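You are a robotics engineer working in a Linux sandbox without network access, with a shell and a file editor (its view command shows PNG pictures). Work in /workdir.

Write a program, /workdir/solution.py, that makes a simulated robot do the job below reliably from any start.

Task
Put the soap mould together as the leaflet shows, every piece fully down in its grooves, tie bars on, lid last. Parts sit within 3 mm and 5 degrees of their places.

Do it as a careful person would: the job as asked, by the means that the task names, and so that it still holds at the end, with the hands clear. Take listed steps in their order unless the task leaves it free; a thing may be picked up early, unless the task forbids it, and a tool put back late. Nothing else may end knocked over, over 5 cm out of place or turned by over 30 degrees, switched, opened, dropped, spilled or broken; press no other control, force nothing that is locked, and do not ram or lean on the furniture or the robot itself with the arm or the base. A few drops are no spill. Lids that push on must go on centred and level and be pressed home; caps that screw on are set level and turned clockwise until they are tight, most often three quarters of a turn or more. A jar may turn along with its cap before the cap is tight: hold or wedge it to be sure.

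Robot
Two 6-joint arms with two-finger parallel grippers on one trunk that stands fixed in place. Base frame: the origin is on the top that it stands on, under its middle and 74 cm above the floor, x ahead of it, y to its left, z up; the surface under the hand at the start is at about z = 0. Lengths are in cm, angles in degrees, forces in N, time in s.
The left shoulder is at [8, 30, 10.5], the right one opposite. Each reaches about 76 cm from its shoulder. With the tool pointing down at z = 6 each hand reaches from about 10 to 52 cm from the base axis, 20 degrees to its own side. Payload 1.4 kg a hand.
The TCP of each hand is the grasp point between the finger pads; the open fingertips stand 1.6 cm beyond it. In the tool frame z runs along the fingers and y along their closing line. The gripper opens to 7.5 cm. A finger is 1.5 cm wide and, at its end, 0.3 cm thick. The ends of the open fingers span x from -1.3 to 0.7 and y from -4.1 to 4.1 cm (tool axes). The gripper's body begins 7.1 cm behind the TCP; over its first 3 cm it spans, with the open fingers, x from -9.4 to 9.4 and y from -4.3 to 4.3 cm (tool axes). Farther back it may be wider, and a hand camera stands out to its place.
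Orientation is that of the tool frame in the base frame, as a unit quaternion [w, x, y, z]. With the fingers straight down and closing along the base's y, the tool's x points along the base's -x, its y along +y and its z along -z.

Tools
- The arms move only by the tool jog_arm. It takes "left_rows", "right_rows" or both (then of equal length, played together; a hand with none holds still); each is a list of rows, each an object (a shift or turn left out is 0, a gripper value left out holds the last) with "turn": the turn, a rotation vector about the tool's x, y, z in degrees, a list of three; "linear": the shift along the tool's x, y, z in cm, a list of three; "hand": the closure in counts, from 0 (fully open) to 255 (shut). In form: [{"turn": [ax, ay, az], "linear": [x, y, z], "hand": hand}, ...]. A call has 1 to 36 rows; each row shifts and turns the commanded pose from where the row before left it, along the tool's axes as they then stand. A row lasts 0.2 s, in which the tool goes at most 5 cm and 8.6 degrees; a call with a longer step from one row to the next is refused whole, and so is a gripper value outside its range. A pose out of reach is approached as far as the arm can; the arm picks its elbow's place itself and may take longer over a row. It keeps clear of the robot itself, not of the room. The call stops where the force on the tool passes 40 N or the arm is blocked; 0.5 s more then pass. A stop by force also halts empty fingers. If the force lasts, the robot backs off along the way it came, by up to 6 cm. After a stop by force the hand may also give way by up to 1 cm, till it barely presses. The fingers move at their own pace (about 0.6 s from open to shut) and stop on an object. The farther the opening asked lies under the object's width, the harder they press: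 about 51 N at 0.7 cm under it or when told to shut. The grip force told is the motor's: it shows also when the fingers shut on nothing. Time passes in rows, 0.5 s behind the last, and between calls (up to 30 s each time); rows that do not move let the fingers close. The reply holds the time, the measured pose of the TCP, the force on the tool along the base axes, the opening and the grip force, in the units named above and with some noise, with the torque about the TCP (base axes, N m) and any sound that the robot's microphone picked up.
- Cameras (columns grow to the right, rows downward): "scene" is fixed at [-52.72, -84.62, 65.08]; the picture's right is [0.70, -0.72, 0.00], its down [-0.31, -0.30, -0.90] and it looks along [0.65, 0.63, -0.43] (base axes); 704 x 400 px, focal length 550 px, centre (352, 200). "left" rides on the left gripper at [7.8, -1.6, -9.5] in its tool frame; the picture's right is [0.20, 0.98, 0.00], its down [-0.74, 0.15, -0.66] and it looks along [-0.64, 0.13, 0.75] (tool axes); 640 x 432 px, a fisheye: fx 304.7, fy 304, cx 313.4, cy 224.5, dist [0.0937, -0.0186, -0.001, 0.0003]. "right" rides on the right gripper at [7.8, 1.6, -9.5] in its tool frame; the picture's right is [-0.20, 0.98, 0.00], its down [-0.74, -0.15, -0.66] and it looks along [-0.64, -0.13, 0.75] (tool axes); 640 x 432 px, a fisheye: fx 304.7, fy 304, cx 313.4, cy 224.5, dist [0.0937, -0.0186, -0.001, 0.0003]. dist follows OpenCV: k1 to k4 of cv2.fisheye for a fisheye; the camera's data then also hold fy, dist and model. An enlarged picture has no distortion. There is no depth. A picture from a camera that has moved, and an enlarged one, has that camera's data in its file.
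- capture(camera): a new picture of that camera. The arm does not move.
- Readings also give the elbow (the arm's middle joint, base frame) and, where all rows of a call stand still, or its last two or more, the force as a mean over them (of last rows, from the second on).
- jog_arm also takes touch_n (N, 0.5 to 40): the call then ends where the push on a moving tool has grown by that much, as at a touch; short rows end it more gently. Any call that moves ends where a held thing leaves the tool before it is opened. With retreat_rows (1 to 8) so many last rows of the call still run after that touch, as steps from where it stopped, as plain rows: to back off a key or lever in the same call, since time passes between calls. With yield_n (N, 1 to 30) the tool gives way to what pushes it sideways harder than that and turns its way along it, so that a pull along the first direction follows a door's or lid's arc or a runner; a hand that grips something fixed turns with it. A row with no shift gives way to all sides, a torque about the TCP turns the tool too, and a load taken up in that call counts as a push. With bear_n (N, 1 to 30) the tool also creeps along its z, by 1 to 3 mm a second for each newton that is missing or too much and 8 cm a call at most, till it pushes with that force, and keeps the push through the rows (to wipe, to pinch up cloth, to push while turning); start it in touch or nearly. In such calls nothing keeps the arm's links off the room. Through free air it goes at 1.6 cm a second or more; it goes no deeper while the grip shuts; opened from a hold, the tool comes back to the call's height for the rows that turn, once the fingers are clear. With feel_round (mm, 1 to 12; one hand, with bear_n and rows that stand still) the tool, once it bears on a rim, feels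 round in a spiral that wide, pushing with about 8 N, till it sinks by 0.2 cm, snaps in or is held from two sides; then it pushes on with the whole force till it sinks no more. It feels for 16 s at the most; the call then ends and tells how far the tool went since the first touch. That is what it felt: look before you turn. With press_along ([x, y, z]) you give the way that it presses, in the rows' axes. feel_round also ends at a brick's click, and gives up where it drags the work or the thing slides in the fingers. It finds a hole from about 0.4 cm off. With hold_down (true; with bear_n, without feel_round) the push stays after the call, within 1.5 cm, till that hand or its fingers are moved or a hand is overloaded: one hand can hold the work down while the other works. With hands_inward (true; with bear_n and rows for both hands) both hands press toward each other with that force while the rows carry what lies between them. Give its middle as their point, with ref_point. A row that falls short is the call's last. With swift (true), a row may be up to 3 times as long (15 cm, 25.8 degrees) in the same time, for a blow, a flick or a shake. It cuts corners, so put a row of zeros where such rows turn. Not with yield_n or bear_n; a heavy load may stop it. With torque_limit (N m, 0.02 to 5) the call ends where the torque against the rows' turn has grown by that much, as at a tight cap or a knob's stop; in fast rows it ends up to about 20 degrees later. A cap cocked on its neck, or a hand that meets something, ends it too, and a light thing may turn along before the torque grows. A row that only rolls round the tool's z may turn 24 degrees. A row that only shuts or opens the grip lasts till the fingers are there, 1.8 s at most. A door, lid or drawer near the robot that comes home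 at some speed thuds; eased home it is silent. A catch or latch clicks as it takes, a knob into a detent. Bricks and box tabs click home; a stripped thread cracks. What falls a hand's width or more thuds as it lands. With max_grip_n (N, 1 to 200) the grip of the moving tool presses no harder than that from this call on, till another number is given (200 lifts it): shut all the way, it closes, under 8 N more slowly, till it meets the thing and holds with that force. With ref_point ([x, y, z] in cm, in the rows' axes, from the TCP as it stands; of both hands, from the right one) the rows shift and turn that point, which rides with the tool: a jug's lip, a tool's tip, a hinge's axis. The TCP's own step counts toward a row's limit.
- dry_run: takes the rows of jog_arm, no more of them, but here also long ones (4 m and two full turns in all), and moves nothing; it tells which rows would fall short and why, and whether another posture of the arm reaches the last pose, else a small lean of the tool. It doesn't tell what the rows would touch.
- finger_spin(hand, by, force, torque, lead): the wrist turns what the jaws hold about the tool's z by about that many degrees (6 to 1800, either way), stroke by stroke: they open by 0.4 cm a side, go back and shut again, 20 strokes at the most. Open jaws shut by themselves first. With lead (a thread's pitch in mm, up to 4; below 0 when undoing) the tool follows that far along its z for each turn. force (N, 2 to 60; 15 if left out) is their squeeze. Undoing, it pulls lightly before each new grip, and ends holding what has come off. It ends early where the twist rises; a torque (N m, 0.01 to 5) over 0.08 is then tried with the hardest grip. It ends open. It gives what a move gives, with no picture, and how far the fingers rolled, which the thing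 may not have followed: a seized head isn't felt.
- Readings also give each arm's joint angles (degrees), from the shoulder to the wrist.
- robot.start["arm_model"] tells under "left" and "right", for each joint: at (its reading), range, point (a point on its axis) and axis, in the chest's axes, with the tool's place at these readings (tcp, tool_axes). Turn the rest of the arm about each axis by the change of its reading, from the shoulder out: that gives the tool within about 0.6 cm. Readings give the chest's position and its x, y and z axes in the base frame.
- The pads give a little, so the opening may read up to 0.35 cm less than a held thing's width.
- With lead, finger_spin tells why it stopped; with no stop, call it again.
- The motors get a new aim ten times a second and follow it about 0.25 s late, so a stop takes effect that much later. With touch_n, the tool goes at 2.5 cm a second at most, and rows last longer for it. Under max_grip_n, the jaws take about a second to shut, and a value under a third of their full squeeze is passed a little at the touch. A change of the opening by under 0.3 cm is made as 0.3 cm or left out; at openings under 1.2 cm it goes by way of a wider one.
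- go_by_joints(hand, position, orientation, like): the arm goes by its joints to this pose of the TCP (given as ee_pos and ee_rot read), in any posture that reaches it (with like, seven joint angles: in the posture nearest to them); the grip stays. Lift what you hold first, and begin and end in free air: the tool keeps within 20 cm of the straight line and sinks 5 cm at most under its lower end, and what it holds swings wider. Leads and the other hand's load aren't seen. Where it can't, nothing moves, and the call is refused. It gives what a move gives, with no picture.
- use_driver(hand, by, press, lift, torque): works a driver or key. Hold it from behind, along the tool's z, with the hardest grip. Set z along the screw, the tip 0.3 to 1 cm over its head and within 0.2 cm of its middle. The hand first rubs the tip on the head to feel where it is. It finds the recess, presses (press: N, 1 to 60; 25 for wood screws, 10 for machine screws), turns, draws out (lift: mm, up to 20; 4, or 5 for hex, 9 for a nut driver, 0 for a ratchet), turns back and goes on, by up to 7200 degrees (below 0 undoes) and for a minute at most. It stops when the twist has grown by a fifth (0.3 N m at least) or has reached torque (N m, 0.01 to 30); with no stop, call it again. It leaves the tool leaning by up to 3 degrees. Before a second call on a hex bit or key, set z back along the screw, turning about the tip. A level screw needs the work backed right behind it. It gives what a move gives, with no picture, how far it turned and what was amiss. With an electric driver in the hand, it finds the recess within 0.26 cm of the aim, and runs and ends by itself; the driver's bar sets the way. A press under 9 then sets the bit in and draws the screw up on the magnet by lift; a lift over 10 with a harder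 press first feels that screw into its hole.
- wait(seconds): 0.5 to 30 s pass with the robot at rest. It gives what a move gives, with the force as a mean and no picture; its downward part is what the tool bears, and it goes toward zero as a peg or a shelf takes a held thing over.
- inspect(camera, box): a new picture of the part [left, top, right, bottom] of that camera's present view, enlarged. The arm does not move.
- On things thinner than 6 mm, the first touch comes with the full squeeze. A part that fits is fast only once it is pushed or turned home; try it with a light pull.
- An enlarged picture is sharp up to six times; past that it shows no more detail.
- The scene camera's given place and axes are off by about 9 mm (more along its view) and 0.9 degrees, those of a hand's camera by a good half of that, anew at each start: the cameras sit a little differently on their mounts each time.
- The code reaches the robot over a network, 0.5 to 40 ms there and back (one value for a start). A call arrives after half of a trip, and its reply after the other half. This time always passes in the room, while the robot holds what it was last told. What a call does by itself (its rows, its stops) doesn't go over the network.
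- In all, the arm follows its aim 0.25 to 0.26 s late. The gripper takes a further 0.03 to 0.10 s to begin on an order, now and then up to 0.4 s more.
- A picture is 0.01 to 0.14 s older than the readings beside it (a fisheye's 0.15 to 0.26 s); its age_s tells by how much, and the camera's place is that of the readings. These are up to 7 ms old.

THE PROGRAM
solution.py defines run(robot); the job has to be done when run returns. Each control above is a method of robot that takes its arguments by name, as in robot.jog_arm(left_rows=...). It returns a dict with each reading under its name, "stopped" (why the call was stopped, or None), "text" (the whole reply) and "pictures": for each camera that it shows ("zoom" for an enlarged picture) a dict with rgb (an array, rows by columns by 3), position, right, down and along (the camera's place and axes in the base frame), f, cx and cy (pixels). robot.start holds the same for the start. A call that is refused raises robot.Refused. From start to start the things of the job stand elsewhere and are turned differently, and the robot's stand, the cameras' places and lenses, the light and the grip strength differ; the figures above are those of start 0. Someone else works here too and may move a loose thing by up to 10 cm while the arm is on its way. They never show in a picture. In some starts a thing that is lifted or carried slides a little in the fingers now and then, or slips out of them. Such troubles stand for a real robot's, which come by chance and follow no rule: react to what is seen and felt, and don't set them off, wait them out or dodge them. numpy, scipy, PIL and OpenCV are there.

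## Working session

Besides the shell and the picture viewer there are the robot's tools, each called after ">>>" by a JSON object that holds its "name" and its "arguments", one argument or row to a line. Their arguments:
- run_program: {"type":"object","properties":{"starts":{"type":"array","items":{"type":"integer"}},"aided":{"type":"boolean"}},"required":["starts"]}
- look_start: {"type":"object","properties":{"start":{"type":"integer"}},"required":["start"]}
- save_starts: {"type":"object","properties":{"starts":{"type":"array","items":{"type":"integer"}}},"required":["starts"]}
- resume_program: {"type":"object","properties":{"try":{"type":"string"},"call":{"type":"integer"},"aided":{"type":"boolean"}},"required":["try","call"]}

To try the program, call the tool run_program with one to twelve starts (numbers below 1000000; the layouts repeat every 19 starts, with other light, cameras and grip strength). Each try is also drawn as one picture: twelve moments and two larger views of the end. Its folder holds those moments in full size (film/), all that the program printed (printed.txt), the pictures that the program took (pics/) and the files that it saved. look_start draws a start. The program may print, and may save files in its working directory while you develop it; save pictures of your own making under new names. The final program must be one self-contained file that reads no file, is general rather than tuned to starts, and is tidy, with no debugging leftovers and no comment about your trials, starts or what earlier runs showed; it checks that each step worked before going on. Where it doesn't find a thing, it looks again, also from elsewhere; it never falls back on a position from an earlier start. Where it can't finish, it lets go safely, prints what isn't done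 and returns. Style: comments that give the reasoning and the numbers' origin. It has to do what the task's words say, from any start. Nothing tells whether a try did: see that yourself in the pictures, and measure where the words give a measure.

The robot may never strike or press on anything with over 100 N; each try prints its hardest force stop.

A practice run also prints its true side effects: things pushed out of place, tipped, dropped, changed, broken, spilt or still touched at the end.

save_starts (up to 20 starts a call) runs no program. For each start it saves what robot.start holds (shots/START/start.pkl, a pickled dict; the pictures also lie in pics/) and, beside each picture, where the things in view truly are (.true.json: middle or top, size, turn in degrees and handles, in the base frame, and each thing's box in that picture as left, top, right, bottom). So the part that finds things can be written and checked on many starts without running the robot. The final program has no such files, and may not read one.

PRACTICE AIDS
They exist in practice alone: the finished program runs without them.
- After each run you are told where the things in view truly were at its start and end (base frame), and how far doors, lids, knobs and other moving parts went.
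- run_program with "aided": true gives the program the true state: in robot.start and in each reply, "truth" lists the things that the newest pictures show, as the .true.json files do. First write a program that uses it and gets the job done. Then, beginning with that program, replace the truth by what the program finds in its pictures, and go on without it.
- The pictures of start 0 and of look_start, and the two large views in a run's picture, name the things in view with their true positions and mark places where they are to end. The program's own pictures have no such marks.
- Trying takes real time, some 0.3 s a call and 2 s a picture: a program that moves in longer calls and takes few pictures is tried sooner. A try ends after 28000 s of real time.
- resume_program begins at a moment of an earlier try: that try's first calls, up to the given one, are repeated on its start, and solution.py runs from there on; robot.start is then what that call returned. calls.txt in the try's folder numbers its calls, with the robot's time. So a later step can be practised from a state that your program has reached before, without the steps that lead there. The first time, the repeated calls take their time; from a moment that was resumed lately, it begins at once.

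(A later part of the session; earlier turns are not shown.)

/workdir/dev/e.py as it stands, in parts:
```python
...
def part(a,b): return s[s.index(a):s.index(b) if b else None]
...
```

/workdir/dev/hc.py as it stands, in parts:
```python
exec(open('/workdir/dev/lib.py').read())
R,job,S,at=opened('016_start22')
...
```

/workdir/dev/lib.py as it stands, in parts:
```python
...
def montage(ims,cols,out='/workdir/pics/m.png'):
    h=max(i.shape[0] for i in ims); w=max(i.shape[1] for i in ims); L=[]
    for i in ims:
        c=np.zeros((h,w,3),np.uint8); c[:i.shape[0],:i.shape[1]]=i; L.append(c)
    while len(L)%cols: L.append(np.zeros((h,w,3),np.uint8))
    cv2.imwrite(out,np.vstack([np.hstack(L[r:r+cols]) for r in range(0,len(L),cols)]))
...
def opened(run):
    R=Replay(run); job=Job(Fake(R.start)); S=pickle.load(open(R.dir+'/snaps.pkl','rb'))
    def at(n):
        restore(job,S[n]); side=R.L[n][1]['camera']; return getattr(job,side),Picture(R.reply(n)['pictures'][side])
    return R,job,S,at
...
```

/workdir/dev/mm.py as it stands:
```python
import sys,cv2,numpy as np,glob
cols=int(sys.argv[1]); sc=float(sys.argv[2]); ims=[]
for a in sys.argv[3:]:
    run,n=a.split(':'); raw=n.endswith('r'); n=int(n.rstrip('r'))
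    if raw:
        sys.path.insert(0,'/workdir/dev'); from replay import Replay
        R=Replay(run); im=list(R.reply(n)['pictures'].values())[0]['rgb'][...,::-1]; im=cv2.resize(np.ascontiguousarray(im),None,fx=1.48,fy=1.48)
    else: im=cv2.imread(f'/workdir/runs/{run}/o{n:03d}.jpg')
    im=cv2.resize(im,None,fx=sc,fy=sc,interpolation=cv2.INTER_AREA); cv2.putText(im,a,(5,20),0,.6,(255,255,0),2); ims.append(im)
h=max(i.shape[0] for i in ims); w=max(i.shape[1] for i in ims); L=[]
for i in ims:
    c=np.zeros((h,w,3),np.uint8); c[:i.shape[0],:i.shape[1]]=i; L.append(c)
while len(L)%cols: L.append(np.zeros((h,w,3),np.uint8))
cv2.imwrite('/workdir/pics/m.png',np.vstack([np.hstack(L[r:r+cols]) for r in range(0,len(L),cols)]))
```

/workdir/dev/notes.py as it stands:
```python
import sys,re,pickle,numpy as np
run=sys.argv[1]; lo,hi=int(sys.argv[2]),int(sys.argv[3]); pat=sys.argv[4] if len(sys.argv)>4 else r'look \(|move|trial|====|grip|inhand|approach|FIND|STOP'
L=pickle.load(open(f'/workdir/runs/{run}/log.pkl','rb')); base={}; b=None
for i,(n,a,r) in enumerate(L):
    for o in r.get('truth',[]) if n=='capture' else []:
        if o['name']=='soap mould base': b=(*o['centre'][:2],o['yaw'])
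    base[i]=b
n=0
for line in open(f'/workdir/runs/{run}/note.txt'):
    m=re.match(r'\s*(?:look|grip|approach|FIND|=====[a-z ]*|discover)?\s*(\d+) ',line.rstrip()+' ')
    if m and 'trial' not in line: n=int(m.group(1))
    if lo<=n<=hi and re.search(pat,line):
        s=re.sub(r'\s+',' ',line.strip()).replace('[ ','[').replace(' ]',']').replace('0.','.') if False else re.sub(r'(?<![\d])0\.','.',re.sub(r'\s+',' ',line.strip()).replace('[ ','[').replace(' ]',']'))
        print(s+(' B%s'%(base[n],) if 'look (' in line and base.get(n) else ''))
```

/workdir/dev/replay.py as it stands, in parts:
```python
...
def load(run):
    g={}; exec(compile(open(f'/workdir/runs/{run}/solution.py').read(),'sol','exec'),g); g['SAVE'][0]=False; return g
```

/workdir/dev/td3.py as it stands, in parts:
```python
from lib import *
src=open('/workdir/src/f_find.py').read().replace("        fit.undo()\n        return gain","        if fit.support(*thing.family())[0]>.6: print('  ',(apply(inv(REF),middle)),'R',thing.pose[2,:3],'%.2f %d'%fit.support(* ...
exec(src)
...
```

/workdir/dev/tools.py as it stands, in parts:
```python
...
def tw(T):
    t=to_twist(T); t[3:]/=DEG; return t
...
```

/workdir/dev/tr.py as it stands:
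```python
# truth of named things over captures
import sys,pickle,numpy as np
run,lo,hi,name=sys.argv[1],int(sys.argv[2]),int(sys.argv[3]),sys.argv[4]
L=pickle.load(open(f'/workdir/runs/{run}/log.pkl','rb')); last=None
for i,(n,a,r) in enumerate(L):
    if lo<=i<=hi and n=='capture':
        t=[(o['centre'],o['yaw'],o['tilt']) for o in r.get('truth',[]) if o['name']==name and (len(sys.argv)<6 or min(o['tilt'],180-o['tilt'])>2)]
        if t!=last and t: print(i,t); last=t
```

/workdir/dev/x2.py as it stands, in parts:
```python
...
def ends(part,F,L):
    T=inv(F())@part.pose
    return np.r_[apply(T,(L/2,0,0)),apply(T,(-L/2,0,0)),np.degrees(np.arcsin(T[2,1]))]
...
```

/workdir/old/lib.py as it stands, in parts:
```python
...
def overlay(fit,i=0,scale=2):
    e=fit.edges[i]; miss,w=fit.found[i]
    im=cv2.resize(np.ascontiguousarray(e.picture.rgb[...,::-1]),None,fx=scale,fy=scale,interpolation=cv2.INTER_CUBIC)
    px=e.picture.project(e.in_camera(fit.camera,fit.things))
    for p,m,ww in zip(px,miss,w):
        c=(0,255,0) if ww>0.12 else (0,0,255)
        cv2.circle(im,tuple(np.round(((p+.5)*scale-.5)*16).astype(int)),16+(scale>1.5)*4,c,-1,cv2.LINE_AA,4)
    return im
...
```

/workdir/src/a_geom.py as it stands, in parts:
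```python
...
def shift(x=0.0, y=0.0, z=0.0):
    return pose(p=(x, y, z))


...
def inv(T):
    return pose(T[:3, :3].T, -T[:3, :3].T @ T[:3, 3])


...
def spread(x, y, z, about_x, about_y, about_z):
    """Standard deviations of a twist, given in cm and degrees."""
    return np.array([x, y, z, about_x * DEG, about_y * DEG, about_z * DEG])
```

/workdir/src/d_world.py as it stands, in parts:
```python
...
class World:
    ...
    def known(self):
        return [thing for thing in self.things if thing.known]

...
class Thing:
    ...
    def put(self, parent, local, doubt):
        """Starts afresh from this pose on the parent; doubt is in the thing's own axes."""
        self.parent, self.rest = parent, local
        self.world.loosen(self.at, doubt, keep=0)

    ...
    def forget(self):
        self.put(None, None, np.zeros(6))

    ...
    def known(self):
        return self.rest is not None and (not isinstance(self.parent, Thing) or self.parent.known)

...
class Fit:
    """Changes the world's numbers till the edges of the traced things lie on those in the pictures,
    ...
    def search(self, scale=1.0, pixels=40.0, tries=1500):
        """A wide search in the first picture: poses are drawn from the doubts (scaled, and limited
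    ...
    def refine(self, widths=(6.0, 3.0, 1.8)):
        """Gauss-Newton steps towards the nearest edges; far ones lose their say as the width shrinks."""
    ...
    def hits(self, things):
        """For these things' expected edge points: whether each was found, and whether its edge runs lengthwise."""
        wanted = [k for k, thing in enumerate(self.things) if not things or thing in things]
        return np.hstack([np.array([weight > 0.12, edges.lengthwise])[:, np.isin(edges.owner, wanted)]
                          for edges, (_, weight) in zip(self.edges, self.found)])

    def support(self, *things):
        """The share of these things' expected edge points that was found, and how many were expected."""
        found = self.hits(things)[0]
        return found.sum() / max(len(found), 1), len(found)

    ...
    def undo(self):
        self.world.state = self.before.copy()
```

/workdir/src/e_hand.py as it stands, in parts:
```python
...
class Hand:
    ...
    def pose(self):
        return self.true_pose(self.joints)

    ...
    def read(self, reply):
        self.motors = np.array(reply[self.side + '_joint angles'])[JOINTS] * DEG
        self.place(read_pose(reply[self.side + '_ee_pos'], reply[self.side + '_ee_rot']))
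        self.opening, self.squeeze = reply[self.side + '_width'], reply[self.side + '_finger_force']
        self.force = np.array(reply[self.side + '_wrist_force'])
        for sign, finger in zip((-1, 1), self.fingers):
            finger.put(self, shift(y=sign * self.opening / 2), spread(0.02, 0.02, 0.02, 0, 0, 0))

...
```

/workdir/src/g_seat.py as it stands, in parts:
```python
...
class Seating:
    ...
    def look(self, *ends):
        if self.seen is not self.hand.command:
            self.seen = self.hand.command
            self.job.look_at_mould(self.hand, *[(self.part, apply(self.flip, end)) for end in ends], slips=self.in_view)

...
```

```bash
cd /workdir && python3 dev/notes.py 028_start4 55 80 'look|hop' | cut -c1-200; python3 - <<'E'
import pickle,numpy as np
L=pickle.load(open('/workdir/runs/028_start4/log.pkl','rb'))
for i in range(68,78):
    n,a,r=L[i]
    if n=='jog_arm': print(i,r['left_ee_pos'],r['left_wrist_force'])
E
rm -f pics/m.png; python3 dev/mm.py 2 0.8 028_start4:58 028_start4:69 028_start4:72 028_start4:77r
```

```text
look 58 left .70 362 inn [-.3 -.02 .1 -.18 -.13 .33] chi 3.9
look 61 left .84 1375 inn [.06 -.06 -.11 .13 -.38 -.29] chi 5.9
look 64 left .82 946 inn [-.02 .05 -.03 .15 -.28 -.01] chi 4.9
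look 67 left .80 356 inn [.07 .05 -.01 .03 -.01 .11] chi 1.9
look 69 left .84 440 inn [-. .01 -.05 .05 -.03 -.01] chi 1.3
hop 70 [1 1 1 1 0 0] [-.12 -1.02 .16 .11 . .] miss [.02 -.38 .51 -.43 .25 .05]
look 72 left .86 480 inn [.01 .04 -.08 .05 -.01 -.04] chi 1.7
hop 73 [1 1 1 1 0 0] [-.05 .59 .79 -1. . .] miss [-.02 -.96 .05 .05 .03 .]
hop 74 [1 1 1 1 0 0] [.03 .84 .15 -.25 . .] miss [-.03 -.58 -.61 .68 . .06]
hop 75 [1 1 1 1 0 0] [.03 .65 .5 -.59 . .] miss [.04 -.27 -.95 1. .09 .]
look 77 left .68 441 inn [-.07 -.02 . -.03 .05 .05] chi 2.5
68 [40.31, 48.19, 13.13] [1.5, 2.2, 0.5]
70 [39.99, 48.33, 13.76] [-0.4, 0.6, 0.0]
71 [40.04, 48.12, 10.59] [1.7, 1.3, 3.7]
73 [39.98, 48.3, 10.52] [-1.8, -0.5, 5.4]
74 [40.04, 48.21, 10.52] [0.5, -0.4, 7.3]
75 [40.09, 48.16, 10.48] [-0.6, 0.1, 10.8]
76 [40.04, 48.14, 10.59] [-0.5, 0.8, 3.9]
```

View /workdir/pics/m.png

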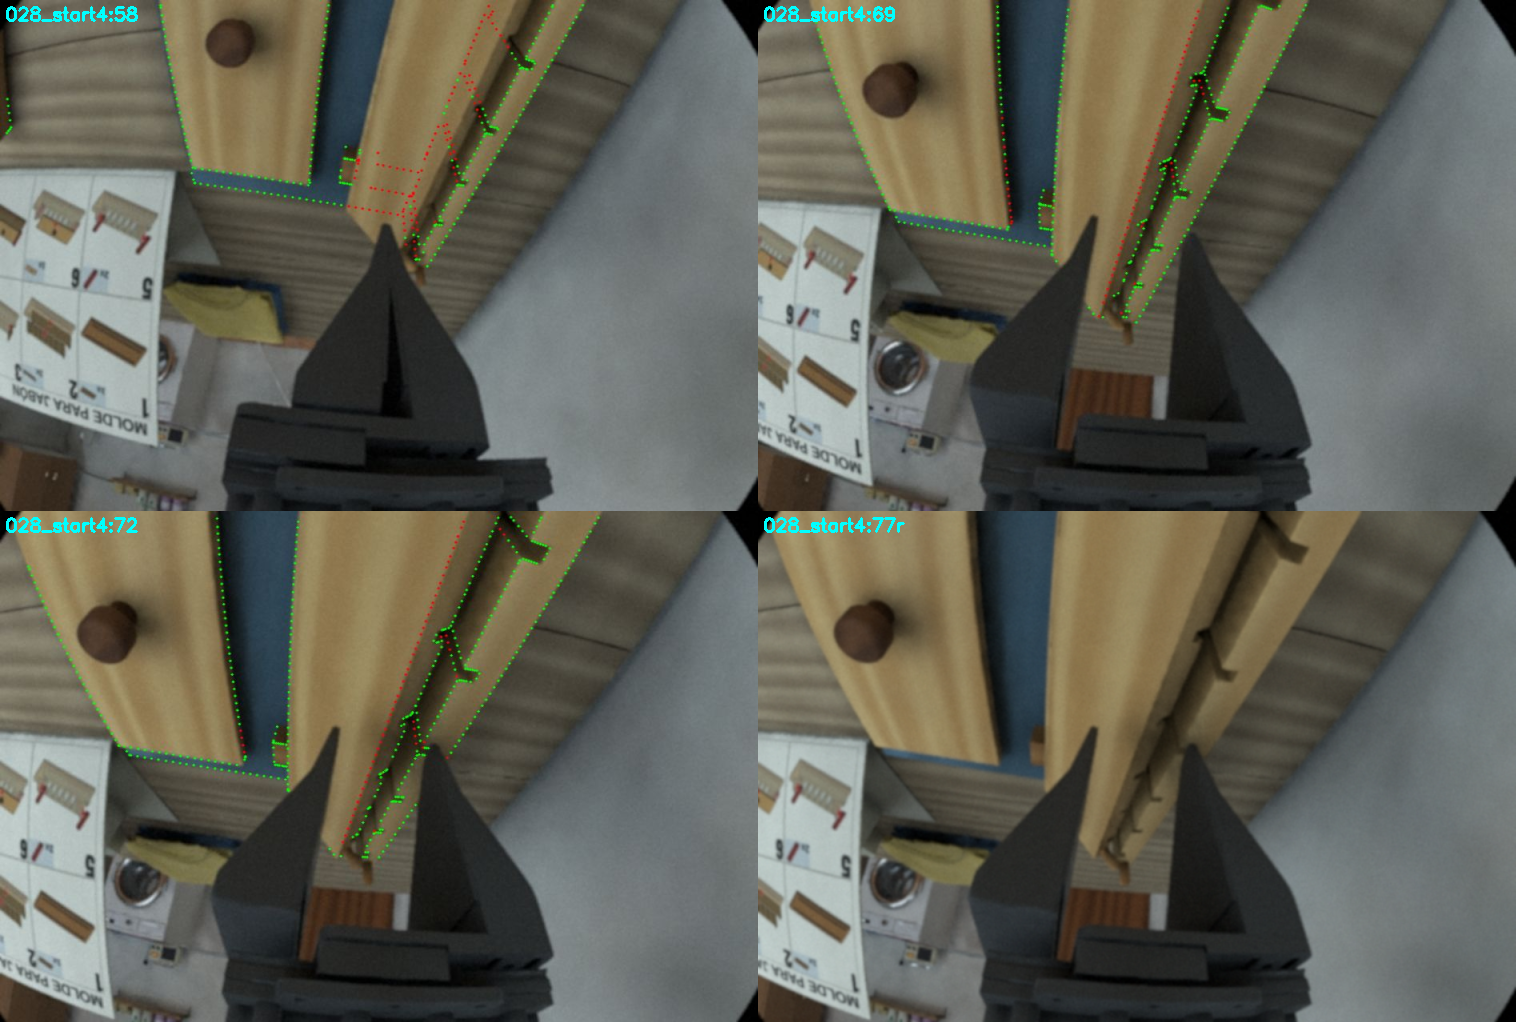

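```bash
cd /workdir && python3 dev/notes.py 028_start6 226 250 'discover|approach|FIND|measure|====|grip|reached|look' | cut -c1-200; python3 dev/tr.py 028_start6 220 270 'end board'; rm -f pics/m.png; python3 dev/mm.py 2 0.6 028_start6:229r 028_start6:232 028_start6:236 028_start6:239
```

```text
grip 226 (0,) .0 40.1
FIND 227 drop
FIND 228 end board
look 229 right .89 570 inn [-.02 -.03 -.03 -.03 .07 .06] chi 2.0
discover 229 end board True [51.73 -23.02 2.24] 89 [-.16 .01 .99]
look 232 right .91 845 inn [-.02 .05 .05 .07 .17 -.07] chi 2.6 ['end board']
measure 232 end board False [.01 -.02 -. -.01 . -.01] [51.75 -23.01 2.24] 88 [-.16 .01 .99]
FIND 232 end board
look 233 right .81 690 inn [-.01 -. .01 -.01 -.01 -.] chi 1.7
discover 233 end board True [53.76 -21.41 3.31] 90 [-.02 -1. -.04]
look 236 right .85 958 inn [.01 . .01 .03 -.07 -.05] chi 2.8
look 239 right .90 853 inn [.01 . .11 -.01 -.04 -.07] chi 3.4 ['end board']
measure 239 end board False [-.19 .05 -.01 3.72 -.54 -1.99] [53.77 -21.6 3.27] 91 [.01 -1. .02]
FIND 239 end board
look 240 right .90 667 inn [. .01 . -.02 . .03] chi 2.5
discover 240 end board True [51.39 -21.13 2.56] 93 [.13 .03 .99]
look 243 right .86 1113 inn [.01 -.02 .05 .11 .09 .02] chi 2.8
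measure 243 end board False [-.77 -.5 .35 3.21 5.92 -2.27] [51.94 -21.91 2.79] 91 [.03 .09 1.]
FIND 243 end board
look 244 right .82 679 inn [-.01 .01 -.01 .02 .01 -.] chi 1.5
discover 244 end board True [51.85 -22.14 3.13] 90 [-.01 .08 1.]
look 247 right .80 1134 inn [-. .08 .11 -.16 .15 -.08] chi 7.4
measure 247 end board False [.23 -.28 .49 -4.03 -3.4 1.37] [52.16 -21.9 3.59] 92 [.05 .01 1.]
FIND 247 end board
look 248 right .79 670 inn [-.01 .01 -. .02 .02 -.02] chi 1.5
discover 248 end board True [51.92 -22.17 2.87] 90 [-.02 .09 1.]
221 [([50.9, -22.4, 4.4], 0.0, 0), ([16.6, 13.3, 5.6], -36.0, 0)]
```

View /workdir/pics/m.png

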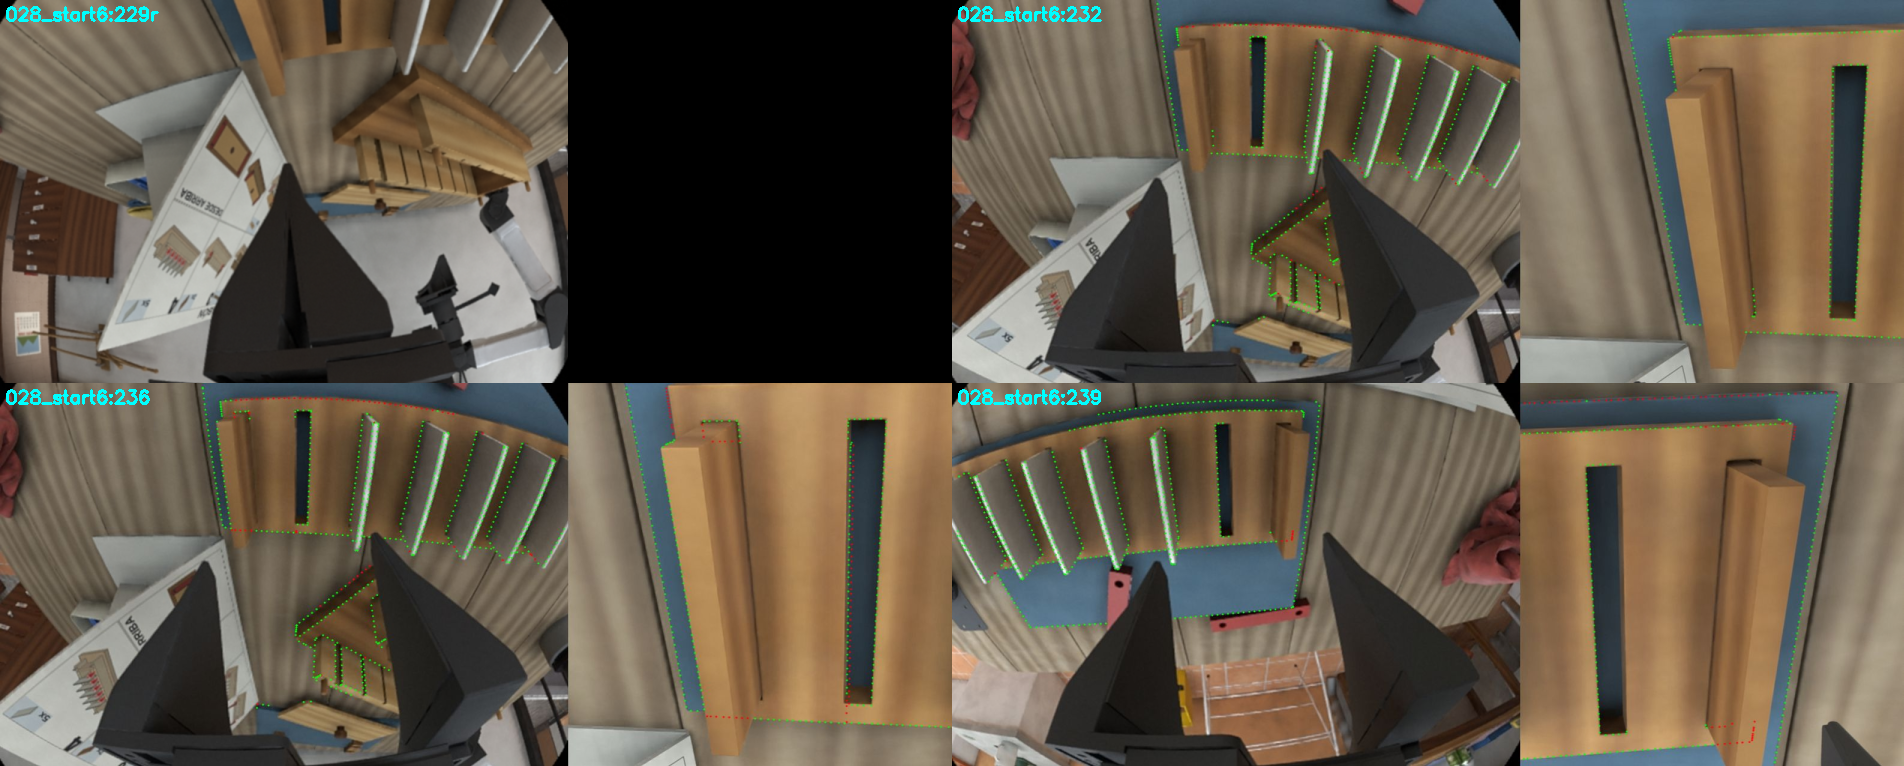

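```bash
cd /workdir && python3 dev/notes.py 028_start3 240 372 'discover|approach|FIND|measure|====|grip|reached' | cut -c1-200; python3 dev/tr.py 028_start3 235 372 'divider' t; python3 - <<'E'
import pickle,numpy as np
L=pickle.load(open('/workdir/runs/028_start3/log.pkl','rb'))
for i in list(range(250,263))+list(range(280,288)):
    n,a,r=L[i]
    if n=='jog_arm': print(i,r['right_ee_pos'],r['right_wrist_force'],r['right_width'])
E
rm -f pics/m.png; python3 dev/mm.py 2 0.6 028_start3:246 028_start3:249 028_start3:263r 028_start3:331r
```

```text
grip 240 (0,) .0 43.8
FIND 241 drop
FIND 242 divider
discover 243 divider True [27.18 -21.09 3.16] 90 [-. -1. .]
measure 249 divider True [. . -.06 -.17 .01 .52] [27.25 -21.09 3.16] 90 [-.01 -1. -.]
FIND 249 pinch_edges
reached 8 [-.03 .01 .09 .05 .15 -.08] -.10
reached 3.8 [.12 .08 -.13 .33 -.14 -.55] .14
reached 0 [-.07 -.17 -.09 .36 -.36 -.42] .09
approach 257 divider True [-.02 -.08 -.03 .4 -.42 -.56] grasp [-2.5 -1.83 2.73] 180
grip 259 (0,) 5.83 14.3
grip 261 (7.33,) 7.32 .1
FIND 262 divider
discover 263 divider True [27.29 -20.96 3.04] 90 [-.02 -1. -.]
measure 267 divider False [-.12 -.2 -.05 1.39 -.14 1.58] [27.34 -21.08 3.25] 90 [-.04 -1. .02]
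FIND 267 divider
discover 268 divider True [27.36 -21.09 3.18] 90 [-.05 -1. .03]
measure 274 divider True [.02 .03 .07 -1.73 -.15 -2.31] [27.3 -21.07 3.16] 90 [-.01 -1. -.]
FIND 274 pinch_edges
reached 8 [-.01 .12 -.01 -.24 .28 -.27] .01
reached 3.8 [-.08 -.11 -.17 .78 -.43 -.19] .17
reached 0 [.13 .02 .1 -.11 .13 -.46] -.10
approach 282 divider True [.17 .04 .21 -.15 -.04 -.33] grasp [-2.5 -1.83 2.73] 180
grip 284 (0,) 5.83 11.3
grip 286 (7.33,) 7.32 .1
FIND 287 divider
discover 288 divider True [27.31 -21. 3.12] 90 [-.01 -1. -.01]
measure 295 divider True [-.09 -.04 -. .33 .12 -.22] [27.31 -21.08 3.16] 90 [-.01 -1. -.01]
FIND 295 pinch_edges
reached 8 [-.02 .02 .04 .49 .24 -.6] -.04
reached 3.8 [-.04 -.14 -.32 .49 .13 -.28] .32
reached 0 [-. -.12 -.03 .26 . -.16] .03
approach 303 divider True [.07 -.05 .01 .21 -.13 -.17] grasp [-2.5 -1.83 2.73] 180
grip 305 (0,) 5.83 16.0
grip 307 (7.33,) 7.32 .1
FIND 308 divider
discover 309 divider True [27.29 -20.96 3.07] 90 [-.01 -1. -.]
measure 316 divider True [-.11 -.1 -.02 .06 -.15 -.32] [27.31 -21.07 3.17] 90 [-.01 -1. -.]
FIND 316 pinch_edges
FIND 316 nudge
reached 8 [.02 .06 -.05 -.3 .3 -.01] .04
approach 320 divider False [-2.77 -. -7.58 -.34 .17 -.02] grasp [-.17 -2.52 2.97] 140
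grip 322 (1.5,) 1.49 .0
FIND 323 divider
discover 324 divider True [27.37 -21.1 3.08] 90 [-.01 -1. -.01]
measure 330 divider True [.05 -.09 .07 .49 -.02 -.13] [27.3 -21.05 3.18] 90 [-.01 -1. -.]
FIND 330 pinch_edges
FIND 330 nudge
reached 8 [-.01 .07 .04 -.46 .15 -.28] -.03
approach 334 divider False [-2.79 .05 -7.54 -.54 .13 -.28] grasp [-.17 -2.52 2.97] 140
FIND 334 divider
discover 335 divider True [27.02 -21.08 3.37] 90 [.01 -1. .02]
measure 341 divider True [.03 .2 -.26 -.43 -.45 .8] [27.28 -21.05 3.16] 90 [-. -1. .01]
FIND 341 pinch_edges
FIND 341 nudge
reached 8 [.02 .18 .07 -.73 .2 -.21] -.07
approach 345 divider False [-2.74 .15 -7.52 -.69 .1 -.12] grasp [-.16 -2.51 3.] 139
FIND 345 divider
discover 346 divider True [21.6 -20.97 3.38] 89 [-.04 1. .02]
measure 352 divider True [-.06 -.27 .21 .5 .82 1.95] [21.8 -21.04 3.12] 90 [-.01 1. .01]
FIND 352 pinch_edges
FIND 352 nudge
reached 8 [.02 .14 -.05 -.33 .08 -.28] .04
reached 3.8 [-.08 .13 -.2 -.05 -.22 -.24] .21
reached 0 [. -.26 .04 .32 -.12 .17] -.04
approach 361 divider True [-.02 .11 .07 .38 .08 -.75] grasp [-.16 2.52 2.5] -141
FIND 365 divider
discover 366 divider True [27.47 -20.83 3.2] 90 [-.02 -1. .01]
raise Trouble(f'the {part.name} could not be gripped')
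<run_path>.Trouble: the divider could not be gripped
grip 368 (7.5,) 7.46 .0
grip 371 (1.0,) 1.01 .1
241 [([23.9, -20.5, 3.2], 173.0, 90)]
263 [([23.9, -20.5, 3.2], -97.0, 90)]
288 [([24.0, -20.5, 3.2], 173.0, 90)]
309 [([27.1, -21.1, 4.2], 1.0, 3), ([23.9, -20.5, 3.2], -97.0, 90)]
366 [([27.2, -21.1, 4.1], 1.0, 6), ([24.1, -20.3, 3.2], -81.0, 90)]
251 [23.61, -23.52, 13.61] [0.7, 0.9, 0.1] 6.89
252 [23.94, -23.28, 12.94] [1.1, -0.6, 0.7] 6.89
254 [23.8, -23.38, 9.01] [-0.5, 0.0, 1.4] 6.89
256 [24.01, -23.18, 5.19] [-0.4, 0.0, 1.2] 6.89
258 [24.03, -23.14, 4.69] [-1.0, 0.0, 6.8] 6.89
259 [24.18, -23.2, 4.73] [-0.5, 0.3, 6.2] 5.83
260 [24.18, -23.17, 4.74] [-0.5, -0.8, 0.8] 5.83
261 [24.34, -23.15, 4.74] [-0.1, 0.0, 2.1] 7.32
262 [24.34, -23.3, 10.19] [0.7, -0.3, -1.5] 7.32
281 [23.88, -23.35, 4.96] [1.1, 0.0, 0.5] 7.01
283 [24.1, -23.14, 4.71] [0.2, -0.8, 4.0] 7.01
284 [24.17, -23.2, 4.73] [1.4, 0.9, 5.0] 5.83
285 [24.17, -23.27, 4.73] [-1.7, 0.1, 0.3] 5.83
286 [24.5, -23.15, 4.83] [0.0, -1.0, 0.1] 7.32
287 [24.65, -23.2, 10.51] [0.3, 0.3, 0.0] 7.32Traceback (most recent call last):
  File "/workdir/dev/mm.py", line 7, in <module>
    R=Replay(run); im=list(R.reply(n)['pictures'].values())[0]['rgb'][...,::-1]; im=cv2.resize(np.ascontiguousarray(im),None,fx=1.48,fy=1.48)
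                      ~~~~~~~~~~~~~~~~~~~~~~~~~~~~~~~~~~~~~^^^
IndexError: list index out of range
```

View /workdir/pics/m.png

```text
The path /workdir/pics/m.png does not exist. Please provide a valid path.
```

```bash
cd /workdir && python3 - <<'E'
import pickle,numpy as np
L=pickle.load(open('/workdir/runs/028_start3/log.pkl','rb'))
for i in (0,263):
    seen=set()
    for o in L[i][2]['truth']:
        if o['name'] not in seen or o['tilt']>20: print(i,o); seen.add(o['name'])
E
ls runs/028_start3/pics | wc -l; rm -f pics/m.png; python3 dev/mm.py 2 0.6 028_start3:246 028_start3:249 028_start3:257 028_start3:352
```

```text
0 {'name': 'soap mould base', 'centre': [25.8, 6.7, 1.3], 'size': [37.0, 15.0, 2.6], 'yaw': -31.0, 'tilt': 0, 'foot_top_z': [0.0, 2.6]}
0 {'name': 'grooved side', 'centre': [39.3, 54.1, 6.0], 'size': [33.0, 1.4, 9.2], 'yaw': 8.0, 'tilt': 0, 'foot_top_z': [1.4, 10.6]}
0 {'name': 'mould lid', 'centre': [40.3, 37.6, 3.4], 'size': [27.8, 11.3, 4.0], 'yaw': -1.0, 'tilt': 0, 'foot_top_z': [1.4, 5.4]}
0 {'name': 'end board', 'centre': [50.0, -20.7, 4.4], 'size': [1.0, 9.6, 6.0], 'yaw': 1.0, 'tilt': 0, 'foot_top_z': [1.4, 7.4]}
0 {'name': 'divider', 'centre': [40.8, -20.9, 4.2], 'size': [0.4, 9.6, 5.5], 'yaw': 1.0, 'tilt': 0, 'foot_top_z': [1.4, 6.9]}
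0 {'name': 'tie bar', 'centre': [26.2, -38.3, 2.0], 'size': [2.2, 12.8, 1.5], 'yaw': 41.0, 'tilt': 13, 'foot_top_z': [0.0, 4.1]}
0 {'name': 'soap mould dividers board', 'centre': [36.1, -26.0, 1.5], 'size': [23.0, 35.0, 3.0], 'yaw': -89.0, 'tilt': 0, 'foot_top_z': [0.0, 3.0]}
0 {'name': 'soap mould sides board', 'centre': [40.7, 44.2, 1.5], 'size': [25.0, 35.0, 3.0], 'yaw': -82.0, 'tilt': 0, 'foot_top_z': [0.0, 3.0]}
0 {'name': 'leaflet', 'centre': [64.5, 7.0, 13.3], 'size': [42.0, 19.3, 26.5], 'yaw': -90.0, 'tilt': 0, 'foot_top_z': [0.0, 26.5]}
263 {'name': 'soap mould base', 'centre': [25.8, 6.7, 1.3], 'size': [37.0, 15.0, 2.6], 'yaw': -31.0, 'tilt': 0, 'foot_top_z': [0.0, 2.6]}
263 {'name': 'grooved side', 'centre': [28.3, 10.9, 5.8], 'size': [33.0, 1.4, 9.2], 'yaw': -31.0, 'tilt': 0, 'foot_top_z': [1.2, 10.4]}
263 {'name': 'mould lid', 'centre': [40.3, 37.6, 3.4], 'size': [27.8, 11.3, 4.0], 'yaw': -1.0, 'tilt': 0, 'foot_top_z': [1.4, 5.4]}
263 {'name': 'end board', 'centre': [37.4, -0.2, 5.6], 'size': [1.0, 9.6, 6.0], 'yaw': -32.0, 'tilt': 0, 'foot_top_z': [2.6, 8.6]}
263 {'name': 'divider', 'centre': [40.8, -20.9, 4.2], 'size': [0.4, 9.6, 5.5], 'yaw': 1.0, 'tilt': 0, 'foot_top_z': [1.4, 6.9]}
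263 {'name': 'divider', 'centre': [23.9, -20.5, 3.2], 'size': [0.4, 9.6, 5.5], 'yaw': -97.0, 'tilt': 90, 'foot_top_z': [3.0, 3.4]}
263 {'name': 'tie bar', 'centre': [26.2, -38.3, 2.0], 'size': [2.2, 12.8, 1.5], 'yaw': 41.0, 'tilt': 13, 'foot_top_z': [0.0, 4.1]}
263 {'name': 'soap mould dividers board', 'centre': [36.1, -26.0, 1.5], 'size': [23.0, 35.0, 3.0], 'yaw': -89.0, 'tilt': 0, 'foot_top_z': [0.0, 3.0]}
263 {'name': 'soap mould sides board', 'centre': [40.7, 44.2, 1.5], 'size': [25.0, 35.0, 3.0], 'yaw': -82.0, 'tilt': 0, 'foot_top_z': [0.0, 3.0]}
292
```

View /workdir/pics/m.png

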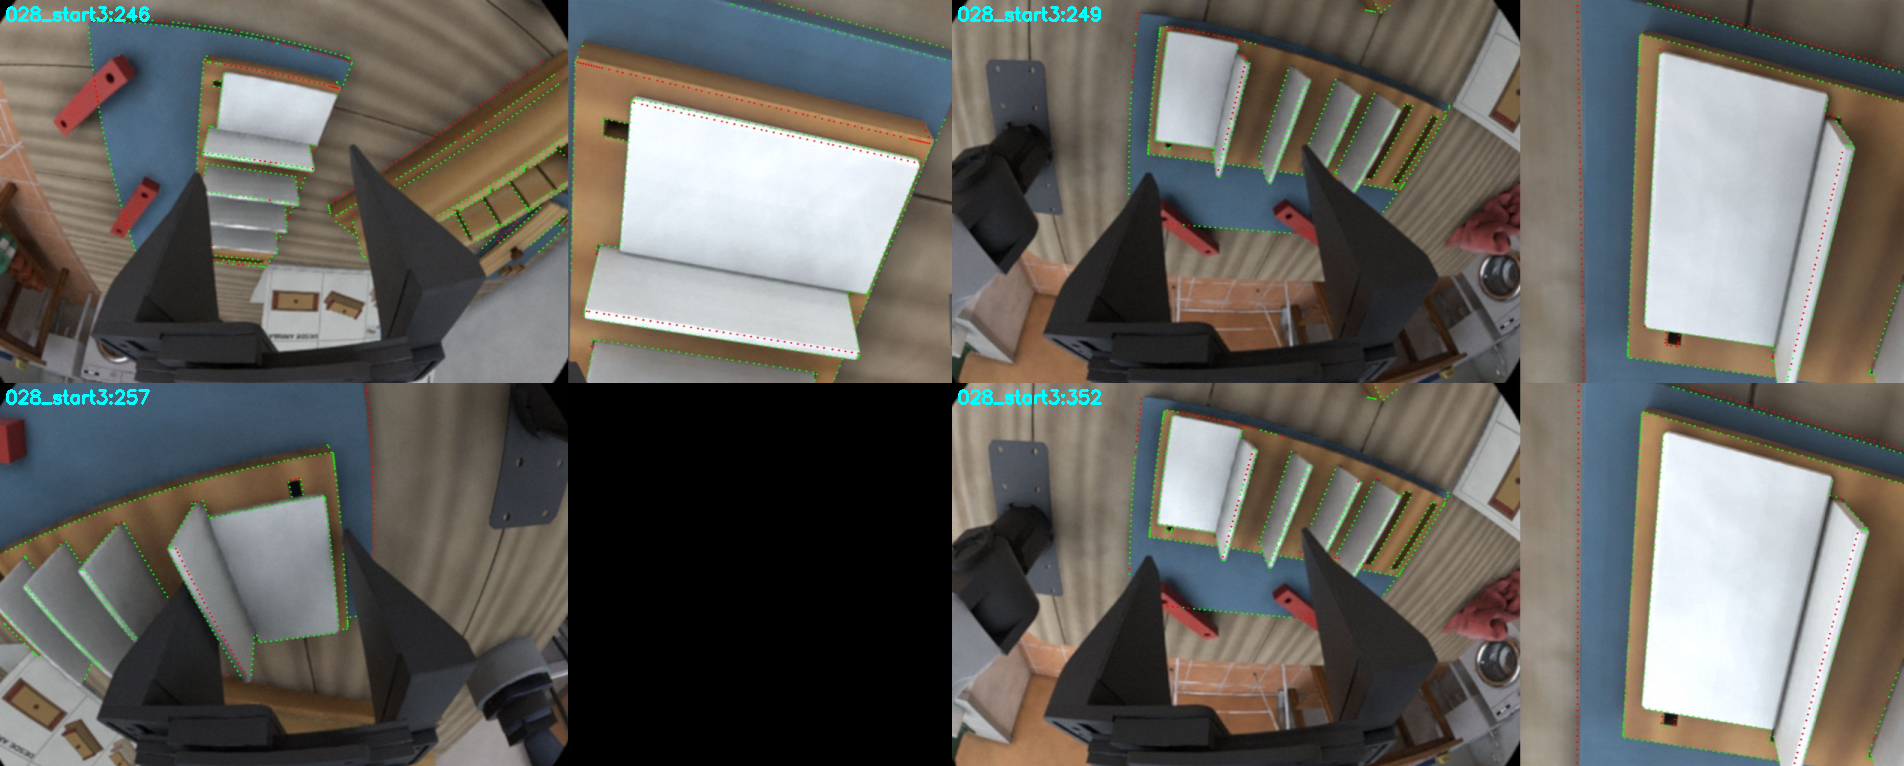

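```bash
cd /workdir && cat dev/replay.py; cat dev/td.py | head -30; du -sh runs/028_start3/pics runs; df -h /workdir | tail -1; cat > /tmp/t1.py <<'E'
exec(open('/workdir/dev/lib.py').read())
R,job,S,at=opened('028_start6')
ims=[]
for n in (229,233,240):
    hand,pic=at(n); part=job.ends[1]; part.forget(); hand.look(picture=pic); world=job.world
    board,home=job.homes[part]
    def explained():
        fit = Fit(world, hand.camera, [pic], world.known()).refine((1.8,)); fit.undo(); s,c=fit.support(); return c*(s-.55)
    w0=explained()
    for z in (0,1.6):
      for doubt in (spread(0.7, 0.4, 0.15, 3, 1, 3),spread(.1,.1,.02,2,.1,.5)):
        part.put(None,board.pose@home@shift(z=z),doubt)
        fit=Fit(world,hand.camera,[pic],[part]).search(pixels=10).refine()
        f,l=fit.hits([part])
        print(n,z,doubt[0],'found',f.sum(),len(f),'ends',(f&~l).sum(),'gain %.1f'%(explained()-w0),'chi2 %.1f'%(fit.step@fit.step),tw(inv(board.pose@home)@part.pose))
        if z==0 and doubt[0]<.2: ims.append(overlay(fit,0,1.5))
        fit.undo()
montage(ims,2)
E
rm -f pics/m.png; OMP_NUM_THREADS=1 python3 /tmp/t1.py
```

```text
import pickle,cv2,glob,os,numpy as np
class Done(BaseException): pass
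class Replay:
    Refused=RuntimeError
    def __init__(s,run,upto=10**9):
        s.dir=f'/workdir/runs/{run}'; s.L=pickle.load(open(s.dir+'/log.pkl','rb')); s.start=s.L[0][2]; s.n=0; s.upto=upto; s.truth=s.start.get('truth')
        s.files={}
        for f in sorted(glob.glob(s.dir+'/pics/*.png'),key=lambda f:int(os.path.basename(f).split('_')[0]))[3:]: s.files.setdefault(f[:-4].split('_')[-1],[]).append(f)
        s.at={}; cnt={}
        for i,(n,a,r) in enumerate(s.L[1:],1):
            for c in r.get('pictures',{}): k=cnt.get(c,0); cnt[c]=k+1; s.at[i,c]=s.files[c][k] if k<len(s.files.get(c,[])) else None
    def reply(s,i):
        n,a,r=s.L[i]; r=dict(r)
        if r.get('pictures'): r['pictures']={c:dict(p,rgb=cv2.imread(s.at[i,c])[...,::-1].copy()) for c,p in r['pictures'].items()}
        return r
    def __getattr__(s,name):
        def f(**k):
            s.n+=1
            if s.n>=len(s.L) or s.n>s.upto: raise Done()
            assert s.L[s.n][0]==name,(s.n,name,s.L[s.n][0])
            r=s.reply(s.n)
            if 'truth' in r and name=='capture': s.truth=r['truth']
            return r
        return f
def load(run):
    g={}; exec(compile(open(f'/workdir/runs/{run}/solution.py').read(),'sol','exec'),g); g['SAVE'][0]=False; return g
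from lib import *
run=sys.argv[1]; R,job,S,at=opened(run); what=sys.argv[2]
for n in map(int,sys.argv[3:]):
    n=min(S,key=lambda k:abs(k-n)); h,pic=at(n)
    T=job.ties if what=='tie' else [getattr(job,what)]
    for t in T: t.forget()
    h.look(picture=pic); tr=[o for o in R.L[n][2]['truth'] if what in o['name'] or what=='rack' and 'dividers b' in o['name'] or what=='stand' and 'sides b' in o['name']]
    for t in T:
        t0=time.time(); ok=discover(h,pic,t,*job.ways_to_lie(t))
        if ok:
            c=apply(t.pose,t.shape.bounds.mean(0)); o=min(tr,key=lambda o:np.linalg.norm(o['centre']-c))
            print(run,n,'found',c,'err',c-o['centre']-(job.rack.pose[:3,3]+1.5*UP-[x for x in R.start['truth'] if 'dividers b' in x['name']][0]['centre'] if what=='tie' else 0),'tilt %.0f/%d'%(np.degrees(np.arccos(min(1,t.pose[2,2]))),o['tilt']),'%.0fs'%(time.time()-t0))
        else: print(run,n,'none',len(tr)); break
55M	runs/028_start3/pics
6.4G	runs
/dev/vda        252G  7.9G   74G  10% /
229 0 0.7 found 27 51 ends 4 gain -8.3 chi2 9.9 [ 0.11 -0.1   0.14  8.51 -0.84 -1.26]
229 0 0.1 found 32 37 ends 12 gain 12.8 chi2 1.6 [-0.14  0.1   0.    0.38 -0.01 -0.48]
229 1.6 0.7 found 50 87 ends 7 gain 2.9 chi2 23.9 [ 3.22 -0.58  1.77 -0.82 -0.32  0.81]
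229 1.6 0.1 found 47 71 ends 5 gain 3.2 chi2 7.3 [ 0.19 -0.08  1.61  4.75 -0.   -0.02]
233 0 0.7 found 66 86 ends 5 gain 25.8 chi2 3.8 [-0.15 -0.65  0.01  3.04  0.49  0.22]
233 0 0.1 found 54 64 ends 16 gain 53.9 chi2 1.1 [-0.08 -0.08 -0.01 -0.83  0.04  0.13]
233 1.6 0.7 found 71 97 ends 11 gain 42.1 chi2 6.7 [-0.04  0.11  1.38  5.65  0.92  0.05]
233 1.6 0.1 found 76 100 ends 13 gain 27.8 chi2 4.4 [-0.11 -0.22  1.58  1.68 -0.04  0.36]
240 0 0.7 found 66 82 ends 3 gain 27.3 chi2 4.8 [-0.42 -0.74 -0.08  2.47 -0.49  0.45]
240 0 0.1 found 55 63 ends 14 gain 60.3 chi2 2.4 [-0.08  0.   -0.03  0.08 -0.08 -0.1 ]
240 1.6 0.7 found 79 100 ends 11 gain 44.4 chi2 3.1 [-0.13  0.13  1.52  4.45 -0.68  0.22]
240 1.6 0.1 found 77 98 ends 10 gain 47.4 chi2 6.3 [-0.13  0.15  1.59  4.23 -0.02  0.04]
```

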